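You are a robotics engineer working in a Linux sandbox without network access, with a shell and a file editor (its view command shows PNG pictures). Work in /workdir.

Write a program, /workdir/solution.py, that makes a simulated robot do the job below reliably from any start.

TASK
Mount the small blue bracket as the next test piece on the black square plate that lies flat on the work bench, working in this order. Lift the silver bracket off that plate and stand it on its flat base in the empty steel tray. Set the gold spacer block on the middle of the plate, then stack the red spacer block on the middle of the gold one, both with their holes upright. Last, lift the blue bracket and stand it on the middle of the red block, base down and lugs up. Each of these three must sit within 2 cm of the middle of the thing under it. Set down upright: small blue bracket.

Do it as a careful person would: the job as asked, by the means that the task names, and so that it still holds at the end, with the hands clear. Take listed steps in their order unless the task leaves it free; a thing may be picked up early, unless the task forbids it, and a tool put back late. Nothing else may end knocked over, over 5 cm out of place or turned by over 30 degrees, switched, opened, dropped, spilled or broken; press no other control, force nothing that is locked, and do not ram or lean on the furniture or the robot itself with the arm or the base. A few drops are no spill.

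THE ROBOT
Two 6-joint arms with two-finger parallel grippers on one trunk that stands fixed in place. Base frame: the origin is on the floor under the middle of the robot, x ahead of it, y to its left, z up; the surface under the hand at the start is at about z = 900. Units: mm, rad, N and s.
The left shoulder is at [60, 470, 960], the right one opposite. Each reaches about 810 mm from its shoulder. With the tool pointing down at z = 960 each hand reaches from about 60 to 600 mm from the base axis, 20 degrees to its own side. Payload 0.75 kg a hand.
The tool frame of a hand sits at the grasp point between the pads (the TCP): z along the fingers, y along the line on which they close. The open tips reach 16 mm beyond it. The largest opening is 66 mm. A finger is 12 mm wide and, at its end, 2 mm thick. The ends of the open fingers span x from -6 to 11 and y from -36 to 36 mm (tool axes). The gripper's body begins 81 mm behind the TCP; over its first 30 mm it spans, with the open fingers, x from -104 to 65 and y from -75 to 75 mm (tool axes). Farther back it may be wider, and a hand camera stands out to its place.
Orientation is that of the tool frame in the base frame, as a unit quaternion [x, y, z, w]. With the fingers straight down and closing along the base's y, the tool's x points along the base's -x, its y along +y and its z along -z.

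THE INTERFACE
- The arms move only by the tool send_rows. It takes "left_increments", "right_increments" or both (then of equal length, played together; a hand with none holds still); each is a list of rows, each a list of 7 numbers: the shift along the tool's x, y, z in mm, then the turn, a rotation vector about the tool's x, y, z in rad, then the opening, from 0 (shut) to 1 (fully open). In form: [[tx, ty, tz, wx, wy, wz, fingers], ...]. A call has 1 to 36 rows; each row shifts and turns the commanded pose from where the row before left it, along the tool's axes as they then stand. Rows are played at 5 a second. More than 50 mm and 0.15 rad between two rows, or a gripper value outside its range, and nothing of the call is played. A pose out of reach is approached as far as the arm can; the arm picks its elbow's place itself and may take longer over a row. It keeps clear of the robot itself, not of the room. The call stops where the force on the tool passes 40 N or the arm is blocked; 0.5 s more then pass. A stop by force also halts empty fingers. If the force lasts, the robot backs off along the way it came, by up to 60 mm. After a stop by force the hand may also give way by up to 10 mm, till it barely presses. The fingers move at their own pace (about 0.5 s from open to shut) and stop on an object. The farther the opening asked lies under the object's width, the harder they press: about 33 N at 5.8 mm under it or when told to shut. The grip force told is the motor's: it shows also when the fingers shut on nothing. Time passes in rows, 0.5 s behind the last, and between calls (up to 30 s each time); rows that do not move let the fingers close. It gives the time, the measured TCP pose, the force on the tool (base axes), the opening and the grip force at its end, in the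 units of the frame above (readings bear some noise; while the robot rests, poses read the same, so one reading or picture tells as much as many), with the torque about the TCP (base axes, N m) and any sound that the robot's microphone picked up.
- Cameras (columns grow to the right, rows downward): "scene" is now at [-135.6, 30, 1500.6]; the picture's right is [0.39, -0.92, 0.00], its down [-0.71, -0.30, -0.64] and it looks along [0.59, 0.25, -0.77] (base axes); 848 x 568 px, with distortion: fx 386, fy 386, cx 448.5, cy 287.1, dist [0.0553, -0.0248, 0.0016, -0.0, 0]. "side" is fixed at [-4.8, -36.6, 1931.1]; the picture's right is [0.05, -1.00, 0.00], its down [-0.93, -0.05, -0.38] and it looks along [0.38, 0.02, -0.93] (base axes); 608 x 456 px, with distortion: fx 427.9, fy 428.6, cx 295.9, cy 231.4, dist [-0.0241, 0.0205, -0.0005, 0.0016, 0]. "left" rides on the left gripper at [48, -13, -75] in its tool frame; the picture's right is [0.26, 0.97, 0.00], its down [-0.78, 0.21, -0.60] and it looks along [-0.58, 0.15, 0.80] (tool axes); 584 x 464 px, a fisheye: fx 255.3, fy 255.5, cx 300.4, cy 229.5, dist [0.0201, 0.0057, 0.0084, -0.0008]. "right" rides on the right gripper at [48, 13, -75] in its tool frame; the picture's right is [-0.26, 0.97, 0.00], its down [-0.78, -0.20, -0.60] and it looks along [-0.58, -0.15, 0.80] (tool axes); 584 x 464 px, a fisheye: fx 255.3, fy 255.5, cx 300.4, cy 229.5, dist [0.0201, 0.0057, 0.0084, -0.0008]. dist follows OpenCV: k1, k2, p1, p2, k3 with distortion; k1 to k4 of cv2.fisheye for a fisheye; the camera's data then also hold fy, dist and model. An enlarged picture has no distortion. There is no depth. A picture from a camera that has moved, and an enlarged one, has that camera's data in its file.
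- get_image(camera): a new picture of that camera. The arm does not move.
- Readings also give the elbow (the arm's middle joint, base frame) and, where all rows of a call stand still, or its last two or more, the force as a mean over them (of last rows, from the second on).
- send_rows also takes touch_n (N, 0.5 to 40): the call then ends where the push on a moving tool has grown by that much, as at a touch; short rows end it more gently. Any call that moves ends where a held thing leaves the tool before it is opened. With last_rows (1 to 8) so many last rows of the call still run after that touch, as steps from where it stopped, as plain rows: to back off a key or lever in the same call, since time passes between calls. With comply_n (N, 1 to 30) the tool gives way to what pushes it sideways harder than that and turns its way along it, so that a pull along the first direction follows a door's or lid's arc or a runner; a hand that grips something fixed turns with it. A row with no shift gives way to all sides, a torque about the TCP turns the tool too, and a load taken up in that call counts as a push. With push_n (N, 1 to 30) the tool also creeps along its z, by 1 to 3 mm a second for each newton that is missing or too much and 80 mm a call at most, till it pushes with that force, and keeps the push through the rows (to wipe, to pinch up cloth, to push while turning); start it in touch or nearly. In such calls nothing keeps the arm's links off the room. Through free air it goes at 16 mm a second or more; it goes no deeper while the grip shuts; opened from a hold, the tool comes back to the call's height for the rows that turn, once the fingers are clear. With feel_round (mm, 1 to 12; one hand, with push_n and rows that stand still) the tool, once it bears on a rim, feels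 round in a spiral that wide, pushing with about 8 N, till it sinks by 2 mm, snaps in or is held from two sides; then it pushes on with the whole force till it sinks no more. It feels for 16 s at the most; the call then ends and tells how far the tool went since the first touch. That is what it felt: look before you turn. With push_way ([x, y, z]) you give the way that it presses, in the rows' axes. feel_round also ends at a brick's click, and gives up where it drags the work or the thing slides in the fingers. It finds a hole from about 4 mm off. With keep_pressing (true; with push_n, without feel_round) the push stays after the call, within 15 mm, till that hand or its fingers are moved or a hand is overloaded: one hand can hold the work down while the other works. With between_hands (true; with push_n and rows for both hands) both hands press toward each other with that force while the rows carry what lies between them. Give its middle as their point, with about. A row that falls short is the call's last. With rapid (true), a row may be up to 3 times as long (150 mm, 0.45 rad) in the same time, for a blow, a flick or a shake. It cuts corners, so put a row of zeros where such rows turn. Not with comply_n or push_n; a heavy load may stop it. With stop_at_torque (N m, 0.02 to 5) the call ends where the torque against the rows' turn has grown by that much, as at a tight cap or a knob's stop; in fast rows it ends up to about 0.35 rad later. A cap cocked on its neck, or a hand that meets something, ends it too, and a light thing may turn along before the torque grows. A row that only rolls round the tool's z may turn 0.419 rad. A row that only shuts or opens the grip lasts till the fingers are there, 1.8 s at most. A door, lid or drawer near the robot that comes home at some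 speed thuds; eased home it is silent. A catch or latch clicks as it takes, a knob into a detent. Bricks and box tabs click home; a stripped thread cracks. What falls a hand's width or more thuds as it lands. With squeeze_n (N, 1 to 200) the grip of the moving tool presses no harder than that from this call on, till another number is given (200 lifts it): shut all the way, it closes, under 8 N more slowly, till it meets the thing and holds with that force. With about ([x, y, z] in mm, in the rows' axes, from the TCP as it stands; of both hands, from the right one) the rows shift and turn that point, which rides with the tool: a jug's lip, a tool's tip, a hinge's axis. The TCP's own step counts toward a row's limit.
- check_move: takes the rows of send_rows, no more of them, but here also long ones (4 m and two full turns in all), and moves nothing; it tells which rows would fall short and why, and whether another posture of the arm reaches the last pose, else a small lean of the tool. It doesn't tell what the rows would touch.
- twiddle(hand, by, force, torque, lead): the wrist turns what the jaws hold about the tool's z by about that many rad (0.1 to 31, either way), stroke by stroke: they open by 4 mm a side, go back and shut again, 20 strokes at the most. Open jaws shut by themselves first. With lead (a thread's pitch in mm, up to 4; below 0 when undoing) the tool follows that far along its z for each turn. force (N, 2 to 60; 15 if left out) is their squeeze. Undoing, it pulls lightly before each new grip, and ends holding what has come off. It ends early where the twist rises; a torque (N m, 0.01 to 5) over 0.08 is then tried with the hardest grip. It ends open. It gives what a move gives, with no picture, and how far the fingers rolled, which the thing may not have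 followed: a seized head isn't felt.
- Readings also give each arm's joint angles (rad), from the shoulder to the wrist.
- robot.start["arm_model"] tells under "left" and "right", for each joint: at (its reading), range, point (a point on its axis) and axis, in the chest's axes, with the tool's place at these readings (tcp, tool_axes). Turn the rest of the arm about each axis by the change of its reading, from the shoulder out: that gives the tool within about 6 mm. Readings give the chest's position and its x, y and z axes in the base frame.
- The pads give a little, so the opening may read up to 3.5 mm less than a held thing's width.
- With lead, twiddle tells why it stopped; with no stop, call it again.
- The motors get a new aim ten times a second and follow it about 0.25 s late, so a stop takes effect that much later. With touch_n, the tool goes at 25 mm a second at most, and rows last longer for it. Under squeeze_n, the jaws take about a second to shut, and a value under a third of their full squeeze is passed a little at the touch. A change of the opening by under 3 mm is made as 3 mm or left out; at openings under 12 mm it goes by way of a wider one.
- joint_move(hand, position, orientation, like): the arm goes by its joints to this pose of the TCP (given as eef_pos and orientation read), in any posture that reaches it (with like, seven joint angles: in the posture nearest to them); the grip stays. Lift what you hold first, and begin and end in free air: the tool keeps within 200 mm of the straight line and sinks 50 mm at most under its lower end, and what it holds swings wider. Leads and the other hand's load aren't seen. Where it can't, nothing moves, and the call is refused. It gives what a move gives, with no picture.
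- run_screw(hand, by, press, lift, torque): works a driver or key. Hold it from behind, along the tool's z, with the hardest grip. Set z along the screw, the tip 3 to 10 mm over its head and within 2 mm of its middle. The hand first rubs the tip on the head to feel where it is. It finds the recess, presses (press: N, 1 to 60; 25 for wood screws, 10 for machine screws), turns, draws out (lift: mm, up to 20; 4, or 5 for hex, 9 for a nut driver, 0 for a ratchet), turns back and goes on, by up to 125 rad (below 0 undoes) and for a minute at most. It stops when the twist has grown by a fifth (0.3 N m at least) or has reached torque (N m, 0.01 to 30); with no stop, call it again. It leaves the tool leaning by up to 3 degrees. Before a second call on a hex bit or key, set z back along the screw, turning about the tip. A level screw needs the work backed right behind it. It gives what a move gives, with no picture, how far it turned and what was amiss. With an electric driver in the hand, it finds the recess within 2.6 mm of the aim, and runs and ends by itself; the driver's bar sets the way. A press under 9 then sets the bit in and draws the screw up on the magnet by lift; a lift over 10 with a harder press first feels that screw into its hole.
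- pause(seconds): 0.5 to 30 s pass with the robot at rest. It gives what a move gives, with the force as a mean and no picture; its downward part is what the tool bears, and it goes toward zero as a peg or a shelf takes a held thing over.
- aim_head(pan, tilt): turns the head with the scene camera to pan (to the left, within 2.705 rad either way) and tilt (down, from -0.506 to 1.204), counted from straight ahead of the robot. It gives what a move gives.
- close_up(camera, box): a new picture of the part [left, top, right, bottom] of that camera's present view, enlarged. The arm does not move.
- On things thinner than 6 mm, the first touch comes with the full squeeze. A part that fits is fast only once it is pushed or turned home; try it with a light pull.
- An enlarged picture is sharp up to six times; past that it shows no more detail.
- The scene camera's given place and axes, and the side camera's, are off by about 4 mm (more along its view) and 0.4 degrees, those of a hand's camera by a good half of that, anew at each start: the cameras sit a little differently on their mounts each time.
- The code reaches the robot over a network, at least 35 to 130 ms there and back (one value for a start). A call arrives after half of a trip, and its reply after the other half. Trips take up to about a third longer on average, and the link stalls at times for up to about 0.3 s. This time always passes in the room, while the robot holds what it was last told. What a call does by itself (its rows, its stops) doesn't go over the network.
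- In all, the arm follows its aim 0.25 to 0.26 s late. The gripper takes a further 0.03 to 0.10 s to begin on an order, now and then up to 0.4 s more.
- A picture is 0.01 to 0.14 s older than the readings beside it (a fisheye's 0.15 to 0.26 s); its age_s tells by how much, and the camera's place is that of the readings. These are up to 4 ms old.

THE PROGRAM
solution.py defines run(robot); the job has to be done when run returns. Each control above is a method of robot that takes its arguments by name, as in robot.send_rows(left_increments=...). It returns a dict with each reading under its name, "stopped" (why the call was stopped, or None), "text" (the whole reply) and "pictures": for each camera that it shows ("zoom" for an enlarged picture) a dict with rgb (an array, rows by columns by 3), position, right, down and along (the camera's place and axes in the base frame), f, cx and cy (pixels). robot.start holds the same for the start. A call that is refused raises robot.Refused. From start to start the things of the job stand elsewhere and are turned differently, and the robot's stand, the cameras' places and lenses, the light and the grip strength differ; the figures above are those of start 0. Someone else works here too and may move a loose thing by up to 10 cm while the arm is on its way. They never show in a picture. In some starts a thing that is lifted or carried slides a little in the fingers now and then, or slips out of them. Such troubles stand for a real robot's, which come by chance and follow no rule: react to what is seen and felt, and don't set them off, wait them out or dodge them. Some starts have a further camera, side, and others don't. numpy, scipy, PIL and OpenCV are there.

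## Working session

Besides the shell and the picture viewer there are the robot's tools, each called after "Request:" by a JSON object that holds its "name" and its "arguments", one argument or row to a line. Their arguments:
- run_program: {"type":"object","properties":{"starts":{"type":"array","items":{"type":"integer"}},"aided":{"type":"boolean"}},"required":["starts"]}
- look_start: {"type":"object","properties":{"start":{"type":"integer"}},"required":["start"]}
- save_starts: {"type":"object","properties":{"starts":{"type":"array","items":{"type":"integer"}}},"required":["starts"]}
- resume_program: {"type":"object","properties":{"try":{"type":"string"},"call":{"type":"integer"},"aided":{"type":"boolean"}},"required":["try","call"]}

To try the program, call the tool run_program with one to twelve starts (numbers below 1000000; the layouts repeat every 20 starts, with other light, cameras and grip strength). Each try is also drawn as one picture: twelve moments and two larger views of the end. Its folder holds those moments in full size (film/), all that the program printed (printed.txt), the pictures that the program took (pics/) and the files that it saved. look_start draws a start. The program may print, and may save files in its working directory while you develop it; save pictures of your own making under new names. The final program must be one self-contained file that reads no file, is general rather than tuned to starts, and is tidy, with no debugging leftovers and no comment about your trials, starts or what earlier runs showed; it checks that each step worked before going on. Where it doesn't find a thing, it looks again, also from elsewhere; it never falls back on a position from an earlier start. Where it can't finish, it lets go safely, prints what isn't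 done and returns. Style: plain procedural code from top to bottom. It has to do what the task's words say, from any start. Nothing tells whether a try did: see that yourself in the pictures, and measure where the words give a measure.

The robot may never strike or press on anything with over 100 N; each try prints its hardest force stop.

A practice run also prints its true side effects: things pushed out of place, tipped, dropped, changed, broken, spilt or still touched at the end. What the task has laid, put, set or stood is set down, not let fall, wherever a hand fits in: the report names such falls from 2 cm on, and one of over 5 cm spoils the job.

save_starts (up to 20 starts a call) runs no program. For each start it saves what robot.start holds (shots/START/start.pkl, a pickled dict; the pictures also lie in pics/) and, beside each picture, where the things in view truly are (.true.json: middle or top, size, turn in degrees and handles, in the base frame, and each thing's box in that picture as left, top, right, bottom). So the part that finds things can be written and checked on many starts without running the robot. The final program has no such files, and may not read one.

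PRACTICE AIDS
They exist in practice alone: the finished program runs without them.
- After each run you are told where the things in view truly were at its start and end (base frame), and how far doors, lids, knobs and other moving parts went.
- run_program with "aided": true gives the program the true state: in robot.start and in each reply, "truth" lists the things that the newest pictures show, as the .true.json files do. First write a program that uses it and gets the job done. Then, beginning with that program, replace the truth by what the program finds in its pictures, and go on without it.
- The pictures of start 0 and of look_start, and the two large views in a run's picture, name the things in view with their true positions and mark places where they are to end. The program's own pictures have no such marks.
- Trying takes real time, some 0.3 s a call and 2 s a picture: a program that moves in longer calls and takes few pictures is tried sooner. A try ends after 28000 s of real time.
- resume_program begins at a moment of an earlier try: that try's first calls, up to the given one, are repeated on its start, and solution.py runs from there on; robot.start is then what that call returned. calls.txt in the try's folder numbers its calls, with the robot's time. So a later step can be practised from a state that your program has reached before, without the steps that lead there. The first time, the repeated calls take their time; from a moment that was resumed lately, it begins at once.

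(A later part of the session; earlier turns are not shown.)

```bash
cd /workdir && ls && cat vis.py
```

```text
act.py
an1.py
an2.py
an3.py
an4.py
an5.py
build.sh
core.py
dbg.py
geo0.py
geo1.py
m.py
mont.py
pics
runs
shots
solution.py
start0
t_plan.py
t_survey.py
tab.py
v
vis.py
wrapdbg.py
import cv2
import numpy as np
from scipy.spatial import ConvexHull
from scipy.spatial.transform import Rotation

BENCH = 900.0
UP = np.array([0.0, 0.0, 1.0])
DOWN = np.diag([-1.0, 1.0, -1.0])
TRAY_FLOOR = 3.0
CELL = 4.0
MAP = np.stack(np.meshgrid(np.arange(160, 720, CELL), np.arange(-660, 660, CELL), [BENCH + 10], indexing="ij"), -1)[:, :, 0]
SURE = dict(blue=0.6, red=0.6, gold=0.55, plate=0.6, tray=0.55, silver=0.55)
MATCHED = 0.4
CLUTTER = 12.0
RELAY_COST = 5.0
LEAD = np.array([20, 20, 40, 0.1, 0.1, 0.1])
DOUBT_FIRST, DOUBT_MOVED, DOUBT_NEAR = np.array([[12, 0.07], [7, 0.025], [2, 0.01]])


class Trouble(Exception):
    """A step did not go as planned."""


# ---------------------------------------------------------------- poses

def turn(vector):
    return Rotation.from_rotvec(vector).as_matrix()


def turn_of(matrix):
    return Rotation.from_matrix(matrix).as_rotvec()


def pose(axes, place):
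    out = np.eye(4)
    out[:3, :3], out[:3, 3] = axes, place
    return out


def apply(frame, points):
    return points @ frame[:3, :3].T + frame[:3, 3]


def shifted(frame, by):
    return pose(frame[:3, :3], frame[:3, 3] + by)


def upright(place):
    return pose(np.eye(3), place)


def unit(v):
    return v / np.maximum(np.linalg.norm(v, axis=-1, keepdims=True), 1e-9)


# ---------------------------------------------------------------- shapes

def edge(a, b, face1, face2, smooth=False, pitch=2.5):
    """Samples of an edge: point, direction, the two faces' normals, and whether it shows only in outline."""
    count = max(1, int(round(np.linalg.norm(b - a) / pitch)))
    return [np.r_[a + (b - a) * (i + 0.5) / count, unit(b - a), face1, face2, smooth] for i in range(count)]


def ring(middle, radius, normal):
    u = unit(np.cross(normal, [0.6, 0.5, 0.3]))
    v = np.cross(normal, u)
    return [np.r_[middle + radius * (u * np.cos(a) + v * np.sin(a)), v * np.cos(a) - u * np.sin(a), normal, normal, 0]
            for a in np.arange(10) * np.pi / 5]


def prism(outline, along, pitch=2.5):
    """Edges and corners of a convex outline swept by a vector."""
    outline, along = np.array(outline, float), np.array(along, float)
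    axis = unit(along)
    ahead = np.roll(outline, -1, 0)
    sides = unit(np.cross(ahead - outline, axis))
    sides *= np.sign(sides[0] @ (outline[0] - outline.mean(0)))
    edges = []
    for i, (a, b) in enumerate(zip(outline, ahead)):
        edges += edge(a, b, sides[i], -axis, pitch=pitch) + edge(a + along, b + along, sides[i], axis, pitch=pitch)
        edges += edge(a, a + along, sides[i], sides[i - 1], sides[i] @ sides[i - 1] > 0.7, pitch)
    return edges, np.vstack([outline, outline + along])


def box(x, y, low, high, pitch=2.5):
    return prism([[x, y, low], [-x, y, low], [-x, -y, low], [x, -y, low]], [0, 0, high - low], pitch)


def shape(size, edges, solids, chamfer=0.0):
    edges = np.array(edges).reshape(-1, 13)
    sharp = (edges[:, 6:9] * edges[:, 9:12]).sum(1) < 0.5
    edges[sharp, :3] -= chamfer * (edges[sharp, 6:9] + edges[sharp, 9:12])
    return dict(size=np.array(size, float), edges=edges, solids=solids, corners=np.vstack(solids),
                planes=[np.unique(ConvexHull(s).equations.round(4), axis=0) for s in solids])


def block_shape():
    edges, solid = box(20, 20, -12.5, 12.5)
    return shape([40, 40, 25], edges + ring(12.5 * UP, 3.3, UP) + ring(-12.5 * UP, 3.3, -UP), [solid], 0.45)


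def bracket_shape():
    edges, base = box(35, 14, -19, -11)
    solids = [base]
    arc = [(14 * np.cos(a), 5 + 14 * np.sin(a)) for a in np.linspace(0, np.pi, 11)]
    for side in (-1, 1):
        lug_edges, lug = prism([[x, 7.2 * side, z] for x, z in [(17, -11)] + arc + [(-17, -11)]], [0, 6.8 * side, 0])
        out = np.array([0.0, side, 0.0])
        edges += lug_edges + ring(14 * out + 5 * UP, 4.5, out) + ring(7.2 * out + 5 * UP, 4.5, -out)
        edges += ring(np.array([26.0 * side, 0, -11]), 2.75, UP)
        solids.append(lug)
    return shape([70, 28, 38], edges, solids, 0.2)


def plate_shape():
    edges, solid = box(40, 40, -2.5, 2.5, 3.5)
    return shape([80, 80, 5], edges, [solid], 0.1)


def tray_shape():
    rim = [[sx * 91 + 9 * np.cos(a), sy * 53.5 + 9 * np.sin(a), -9.7]
           for k, (sx, sy) in enumerate([(1, 1), (-1, 1), (-1, -1), (1, -1)]) for a in (k + np.arange(4) / 3) * np.pi / 2]
    edges, _ = prism(rim, [0, 0, 20.7], 7)
    walls = [box(100, 1.5, -11, 11)[1] + [0, 61 * s, 0] for s in (-1, 1)]
    walls += [box(1.5, 62.5, -11, 11)[1] + [98.5 * s, 0, 0] for s in (-1, 1)]
    return shape([200, 125, 22], edges, [w * [0.97, 0.97, 1] for w in walls], 0.5)


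def finger_shape(side):
    """The room that a finger takes in a picture, measured from its pad."""
    tip, knuckle, boss, root = ([[x, side * y, z] for x in xs for y in ys] for xs, ys, z in (
        ((-8, 13), (0.5, 6), 18), ((-10, 24), (0.5, 24), -33), ((-10, 28), (10, 36), -36), ((-12, 28), (2, 40), -80)))
    return shape([0, 0, 0], [], [np.array(tip + knuckle, float), np.array(knuckle + boss + root, float)])


SHAPES = dict(gold=block_shape(), red=block_shape(), silver=bracket_shape(), blue=bracket_shape(),
              plate=plate_shape(), tray=tray_shape(), finger1=finger_shape(1), finger2=finger_shape(-1))


# ---------------------------------------------------------------- pictures

def view(picture):
    """A picture with its camera's pose and its colour gradients."""
    light = np.log(picture["rgb"].astype(np.float32) + 20)
    red, green, blue = cv2.split(cv2.GaussianBlur(light, (0, 0), 1.0))
    tones = cv2.merge([(red + green + blue) / 3, red - green, 0.7 * ((red + green) / 2 - blue)])
    axes = np.array([picture["right"], picture["down"], picture["along"]], float).T
    return dict(picture, frame=pose(Rotation.from_matrix(axes).as_matrix(), picture["position"]),
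                gx=cv2.Sobel(tones, cv2.CV_32F, 1, 0, scale=1 / 8), gy=cv2.Sobel(tones, cv2.CV_32F, 0, 1, scale=1 / 8))


def project(pic, points):
    q = (points - pic["frame"][:3, 3]) @ pic["frame"][:3, :3]
    x, y, z = q[..., 0], q[..., 1], q[..., 2]
    k = pic.get("dist", np.zeros(5))
    if pic.get("model") == "fisheye":
        r = np.maximum(np.hypot(x, y), 1e-9)
        a = np.minimum(np.arctan2(r, z), 1.5)
        a2 = a * a
        scale = a * (1 + a2 * (k[0] + a2 * (k[1] + a2 * (k[2] + a2 * k[3])))) / r
        x, y = x * scale, y * scale
    else:
        x, y = x / np.maximum(z, 1), y / np.maximum(z, 1)
        r2 = np.minimum(x * x + y * y, 2.5)
        scale = 1 + r2 * (k[0] + r2 * (k[1] + r2 * k[4]))
        x, y = (x * scale + 2 * k[2] * x * y + k[3] * (r2 + 2 * x * x),
                y * scale + 2 * k[3] * x * y + k[2] * (r2 + 2 * y * y))
    return np.stack([pic["cx"] + pic["f"] * x, pic["cy"] + pic.get("fy", pic["f"]) * y], -1)


def sample(image, uv):
    flat = uv.reshape(len(uv), -1, 2).astype(np.float32)
    out = cv2.remap(image, flat, None, cv2.INTER_LINEAR, borderMode=cv2.BORDER_CONSTANT)
    return out.reshape(uv.shape[:-1] + image.shape[2:])


def screened(eye, points, name, frame):
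    """Which points the named thing hides from the eye."""
    back = np.linalg.inv(frame)
    eye, points = apply(back, eye), apply(back, points)
    out = np.zeros(len(points), bool)
    for planes in SHAPES[name]["planes"]:
        start = planes[:, :3] @ eye + planes[:, 3] + 0.7
        slope = (points - eye) @ planes[:, :3].T
        meet = -start / np.where(np.abs(slope) < 1e-9, 1e-9, slope)
        enter = np.where(slope < 0, meet, 0).max(1)
        leave = np.where(slope >= 0, meet, 1).min(1)
        out |= enter < np.minimum(leave, 1)
    return out


def seen_edges(pic, name, things):
    """The edge samples of a thing that the camera sees: points, normals in the picture and weights."""
    frame, eye = things[name], pic["frame"][:3, 3]
    e = SHAPES[name]["edges"]
    points, axes = apply(frame, e[:, :3]), frame[:3, :3]
    to_eye = unit(eye - points) @ axes
    facing1, facing2 = (e[:, 6:9] * to_eye).sum(1), (e[:, 9:12] * to_eye).sum(1)
    outline = (facing1 > 0) != (facing2 > 0)
    keep = outline | (np.minimum(facing1, facing2) > 0.15) & (e[:, 12] == 0)
    points, ways, outline = points[keep], e[keep, 3:6] @ axes.T, outline[keep]
    uv = project(pic, points)
    run = project(pic, points + 0.5 * ways) - uv
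    height, width = pic["rgb"].shape[:2]
    keep = (uv > 4).all(1) & (uv < [width - 5, height - 5]).all(1)
    for other, other_frame in things.items():
        keep &= ~screened(eye, points, other, other_frame)
    if pic.get("model") == "fisheye":
        keep &= np.hypot(*(uv - [pic["cx"], pic["cy"]]).T) < 1.12 * pic["f"]
    length = np.linalg.norm(run, axis=1)
    weight = np.where(outline, 1.0, 0.6) * length / max(length.max(initial=0), 1e-9)
    return points[keep], unit(run[keep] @ [[0, 1], [-1, 0]]), weight[keep]


def strength(gx, gy, nx, ny):
    """From 0 to 1: how much the gradients look like an edge with this normal."""
    across = ((gx * nx + gy * ny) ** 2).sum(-1)
    whole = (gx * gx + gy * gy).sum(-1) + 1e-9
    return (across / whole) ** 3 * across / (across + 0.03 ** 2), across


def find_edges(pic, uv, normals, reach):
    """For each sample, the offset along its normal to the likeliest edge, and that edge's strength."""
    steps = np.arange(-reach - 1, reach + 1.01, 0.5)
    line = uv[:, None] + normals[:, None] * steps[:, None]
    power, across = strength(sample(pic["gx"], line), sample(pic["gy"], line),
                             normals[:, 0, None, None], normals[:, 1, None, None])
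    peak = (across[:, 1:-1] >= across[:, :-2]) & (across[:, 1:-1] > across[:, 2:])
    worth = peak * power[:, 1:-1] * across[:, 1:-1] ** 0.15 * np.exp(-0.5 * (steps[1:-1] / (0.7 * reach)) ** 2)
    best, rows = worth.argmax(1) + 1, np.arange(len(uv))
    a, b, c = across[rows, best - 1], across[rows, best], across[rows, best + 1]
    fine = np.clip(0.5 * (a - c) / np.minimum(a - 2 * b + c, -1e-12), -0.5, 0.5)
    return steps[best] + 0.5 * fine, power[rows, best] * (worth.max(1) > 0)


def edge_maps(pic, spread):
    """For eight edge directions, how near each pixel is to such an edge."""
    maps = []
    kernel = cv2.getStructuringElement(cv2.MORPH_ELLIPSE, (2 * spread + 1,) * 2)
    for a in np.arange(8) * np.pi / 8:
        power = strength(pic["gx"], pic["gy"], np.float32(np.cos(a)), np.float32(np.sin(a)))[0]
        maps.append(cv2.GaussianBlur(cv2.dilate(power, kernel), (0, 0), 0.5 + spread / 2))
    return np.array(maps)


def shift_scores(pic, maps, edges, shifts):
    """How well the edge samples match the picture when moved by each of the shifts."""
    points, normals, weight = edges
    uv = np.rint(project(pic, points + shifts[:, None])).astype(int)
    way = np.rint(np.arctan2(normals[:, 1], normals[:, 0]) * 8 / np.pi).astype(int) % 8
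    hits = maps[way, uv[..., 1].clip(0, maps.shape[1] - 1), uv[..., 0].clip(0, maps.shape[2] - 1)]
    return hits @ weight / max(weight.sum(), 1e-9)


def grid(*ranges):
    return np.stack(np.meshgrid(*ranges), -1).reshape(-1, len(ranges))


def support(pic, name, things):
    """The share of a thing's expected edges that the picture shows, and how much of it is in view."""
    points, normals, weight = seen_edges(pic, name, things)
    if len(points) < 8:
        return 0.0, 0.0
    offset, power = find_edges(pic, project(pic, points), normals, 3)
    return float(weight @ (power * np.exp(-(offset / 2.0) ** 4)) / weight.sum()), float(weight.sum())


def fit(pic, things, groups, reaches, judged=None):
    """Moves groups of things until their edges lie on the picture's.

    A group is (names, frame, sigmas): its things move as one, and sigmas tells how far
    they may be expected to move along and about each axis of the frame."""
    things = dict(things)
    names = judged or [n for n in things if any(n in g[0] for g in groups)]
    prior = 1 / np.maximum(np.concatenate([g[2] for g in groups]), 1e-6)
    total = np.zeros(len(prior))
    for reach in reaches:
        rows, offsets, weights = [], [], []
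        for name in names:
            points, normals, weight = seen_edges(pic, name, things)
            if len(points) < 8:
                continue
            uv = project(pic, points)
            offset, power = find_edges(pic, uv, normals, reach)
            slope = np.stack([((project(pic, points + 0.1 * d) - uv) * normals).sum(1) / 0.1 for d in np.eye(3)], 1)
            rows.append(np.hstack([np.c_[slope @ f[:3, :3], np.cross(points - f[:3, 3], slope) @ f[:3, :3]]
                                   * (name in members) for members, f, _ in groups]))
            offsets.append(offset)
            weights.append(weight * power)
        if not rows:
            break
        rows, offsets, weights = np.vstack(rows), np.concatenate(offsets), np.concatenate(weights)
        step = np.zeros(len(prior))
        for scale in (0.6 * reach, 0.4 * reach, 0.3 * reach, 0.25 * reach):
            w = 0.1 * weights / (1 + ((offsets - rows @ step) / max(scale, 0.8)) ** 2) ** 2
            step = np.linalg.solve(rows.T @ (rows * w[:, None]) + np.diag(prior ** 2),
                                   rows.T @ (w * offsets) - prior ** 2 * total)
        total += step
        for (members, f, _), part in zip(groups, step.reshape(-1, 6)):
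            for name in members:
                things[name] = f @ pose(turn(part[3:]), part[:3]) @ np.linalg.inv(f) @ things[name]
    return things


# ---------------------------------------------------------------- finding things with the head camera

def corners(name, frame):
    return apply(frame, SHAPES[name]["corners"])


def surface(name, frame):
    """The height at which something put on this thing rests."""
    heights = corners(name, frame)[:, 2]
    return heights.min() + TRAY_FLOOR if name == "tray" else heights.max()


def lies_over(point, name, frame, margin=0.0):
    """Whether a point, seen from above, is at least margin inside the thing's outline."""
    outline = cv2.convexHull(corners(name, frame)[:, :2].astype(np.float32))
    return cv2.pointPolygonTest(outline, (float(point[0]), float(point[1])), True) >= margin


def along_ray(eye, point, height):
    return eye + (point - eye) * (height - eye[2]) / (point[2] - eye[2])


def map_cell(points):
    return (points[..., 1::-1] - MAP[0, 0, 1::-1]) / CELL


def tones_at(pic, points):
    """Brightness, redness and blueness at these points, on a log scale."""
    light = np.log(sample(cv2.GaussianBlur(pic["rgb"].astype(np.float32), (0, 0), 0.6), project(pic, points)) + 10)
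    return np.stack([light.mean(-1), light[..., 0] - light[..., 1], light[..., 2] - light[..., 1]], -1)


def colour_classes(tones):
    """What each point may belong to, from its tones less those of the bench."""
    bright, red, blue = np.moveaxis(tones, -1, 0)
    grey = (np.abs(red) < 0.15) & (blue > 0.2) & (blue < 0.85)
    bench = (np.abs(red) < 0.08) & (np.abs(blue) < 0.2) & (bright > -0.55) & (bright < 0.3)
    return dict(red=red > 0.6, blue=(blue > 0.85) & (red < 0.1), bench=bench, tray=grey,
                gold=(red < 0.6) & ((red > 0.1) | (bright > 0.2) & (red > 0.035)),
                plate=0.5 * ~bench + 0.5 * (grey & (bright < -0.5)), silver=(np.abs(red) < 0.15) & (blue < 0.85) & ~bench)


def likely_places(name, classes):
    """Places on the bench where a patch of the thing's colour and size stands out, the best first."""
    half = SHAPES[name]["size"][:2] / 2 + SHAPES[name]["size"][2] / 6
    span = int((np.hypot(*half) + 16) / CELL)
    x, y = np.mgrid[-span:span + 1, -span:span + 1] * CELL
    best = np.zeros(MAP.shape[:2], np.float32)
    for a in np.arange(12) * np.pi / 12:
        out = np.maximum(np.abs(x * np.cos(a) + y * np.sin(a)) - half[0], np.abs(y * np.cos(a) - x * np.sin(a)) - half[1])
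        inner, border = out < 0, (out > 5) & (out < 16)
        kernel = (inner / inner.sum() - border / border.sum()).astype(np.float32)
        best = np.maximum(best, cv2.filter2D(classes[name].astype(np.float32), -1, kernel))
    places = []
    while len(places) < 3 and best.max() > 0.2:
        places.append(MAP[np.unravel_index(best.argmax(), best.shape)])
        best[np.linalg.norm(MAP - places[-1], axis=-1) < 50] = 0
    return places


def close_up(robot, whole, point):
    u, v = project(whole, point)
    half = 160 * whole["f"] / ((point - whole["frame"][:3, 3]) @ whole["frame"][:3, 2])
    height, width = whole["rgb"].shape[:2]
    u, v = np.clip(u, half, width - half), np.clip(v, 0.67 * half, height - 0.67 * half)
    box = [int(u - half), int(v - 0.67 * half), int(u + half), int(v + 0.67 * half)]
    return robot.close_up(camera="scene", box=box)["pictures"]["zoom"]


def halved(picture):
    return dict(picture, rgb=cv2.resize(picture["rgb"], None, fx=0.5, fy=0.5, interpolation=cv2.INTER_AREA),
                f=picture["f"] / 2, cx=picture["cx"] / 2 - 0.25, cy=picture["cy"] / 2 - 0.25)


def match(pic, name, around, radius, attitudes, things):
    """The pose near a place at which the thing's edges best match the picture, and their support."""
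    small = view(halved(pic))
    maps, eye, size = edge_maps(small, 2), pic["frame"][:3, 3], SHAPES[name]["size"]
    shifts = grid(*[np.arange(-radius, radius + 1, 2.5)] * 2, [0])
    trials = []
    for attitude in attitudes:
        period = np.pi * (2 if attitude[2, 2] < 0.5 else 0.5 if size[0] == size[1] else 1)
        for level in (0, 25, 50) if name in ("gold", "red", "blue") else (0,):
            middle = along_ray(eye, around, BENCH + level + np.abs(attitude[2]) @ size / 2)
            for yaw in np.linspace(0, period, int(period * np.hypot(*size[:2]) / 11), endpoint=False):
                frame = pose(turn(yaw * UP) @ attitude, middle)
                edges = seen_edges(small, name, {**(things if radius < 40 else {}), name: frame})
                if len(edges[0]) >= 20:
                    scores = shift_scores(small, maps, [e[::1 + len(e) // 90] for e in edges], shifts)
                    trials.append((scores.max(), shifted(frame, shifts[scores.argmax()])))
    best = (0.0, None)
    for _, frame in sorted(trials, key=lambda t: -t[0])[:4]:
        sight = unit(frame[:3, 3] - eye)
        across = unit(np.cross(sight, UP))
        ray = pose(np.array([across, np.cross(sight, across), sight]).T, frame[:3, 3])
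        fitted = fit(pic, {**things, name: frame}, [([name], ray, [5, 5, 10, 0, 0, 0]),
                     ([name], upright(frame[:3, 3]), [0, 0, 0, 0.03, 0.03, 0.2])], (9, 7, 5, 4, 3, 3))
        best = max(best, (support(pic, name, fitted)[0], fitted[name]), key=lambda t: t[0])
    return best


def colour_share(pic, name, things, bench):
    """The share of the thing's visible body that has its colour."""
    frame, eye = things[name], pic["frame"][:3, 3]
    points = seen_edges(pic, name, things)[0]
    points = points + 2.5 * unit(frame[:3, 3] - points)
    return colour_classes(tones_at(pic, points) - bench)[name].mean() if len(points) else 0.0


def find(robot, whole, name, places, things, bench):
    """Looks closely at the places in turn. Gives the thing's pose and the picture that shows it, or None."""
    tipped = [] if name in ("plate", "tray") else [turn([np.pi / 2, 0, 0])]
    best = (0.0, None, None)
    for around, radius in places:
        pic = view(close_up(robot, whole, around))
        for attitudes in ([np.eye(3)], tipped):
            share, frame = match(pic, name, around, radius, attitudes, things)
            if share > best[0] and colour_share(pic, name, {**things, name: frame}, bench) > 0.3:
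                best = (share, frame, pic)
            if best[0] > SURE[name]:
                return best[1:]
    return best[1:] if best[0] > 0.7 * SURE[name] else None


def level_axes(axes):
    """The nearest attitude that lies flat on a face."""
    k = np.abs(axes[2]).argmax()
    up = axes[:, k] * np.sign(axes[2, k])
    way = np.cross(up, UP)
    return turn(unit(way) * np.arcsin(np.linalg.norm(way))) @ axes


def bring_to_rest(found):
    """One camera leaves the distance open; each thing is moved along its ray until it rests on something."""
    eye = next(iter(found.values()))[1]["frame"][:3, 3]
    things = {n: f for n, (f, _) in found.items()}
    resting = {}
    for name in sorted(found, key=lambda n: (n not in ("plate", "tray"),
                                             np.linalg.norm(along_ray(eye, things[n][:3, 3], BENCH) - eye))):
        frame, pic = found[name]
        axes = level_axes(frame[:3, :3])
        if np.linalg.norm(turn_of(axes.T @ frame[:3, :3])) > 0.12:
            axes = frame[:3, :3]
        above = -corners(name, pose(axes, 0))[:, 2].min()
        middle = along_ray(eye, frame[:3, 3], BENCH + above)
        for other in sorted(resting, key=lambda n: surface(n, resting[n])):
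            raised = along_ray(eye, frame[:3, 3], surface(other, resting[other]) + above)
            if name not in ("plate", "tray") and lies_over(raised, other, resting[other]):
                middle = raised
        resting[name] = things[name] = pose(axes, middle)
    for name, (_, pic) in found.items():
        things = fit(pic, things, [([name], upright(things[name][:3, 3]), [3, 3, 0, 0, 0, 0.1])], (4, 3, 3))
    return things


def survey(robot, known):
    """Finds the things with the head camera. Gives their poses, and a map of the distance to all else."""
    whole = view(robot.get_image(camera="scene")["pictures"]["scene"])
    tones = tones_at(whole, MAP)
    bench = np.median(tones[(np.abs(MAP[..., 0] - 430) < 120) & (np.abs(MAP[..., 1]) < 300)], axis=0)
    classes = colour_classes(tones - bench)
    found = {}
    for name in ("blue", "red", "gold", "plate", "tray", "silver"):
        things = {n: f for n, (f, _) in found.items()}
        places = [(p, 25) for p in likely_places(name, classes)]
        if name == "silver":
            places = [(things[n][:3, 3], r) for n, r in (("plate", 40), ("tray", 90)) if n in things] + places
        if name in known:
            places.insert(0 if name == "silver" else 1, (known[name][:3, 3], 25))
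        hit = find(robot, whole, name, places, things, bench)
        if hit:
            found[name] = hit
    things = bring_to_rest(found) if found else {}
    free = classes["bench"].astype(np.uint8)
    for name, frame in things.items():
        shadow = np.array([along_ray(whole["frame"][:3, 3], p, BENCH + 10) for p in corners(name, frame)])
        outline = cv2.convexHull(np.rint(map_cell(shadow)).astype(np.int32))
        cv2.polylines(cv2.fillConvexPoly(free, outline, 1), [outline], True, 1, 5)
    free = np.pad(cv2.medianBlur(free, 3)[1:-1, 1:-1], 1)
    return things, CELL * cv2.distanceTransform(free, cv2.DIST_L2, 5)
```

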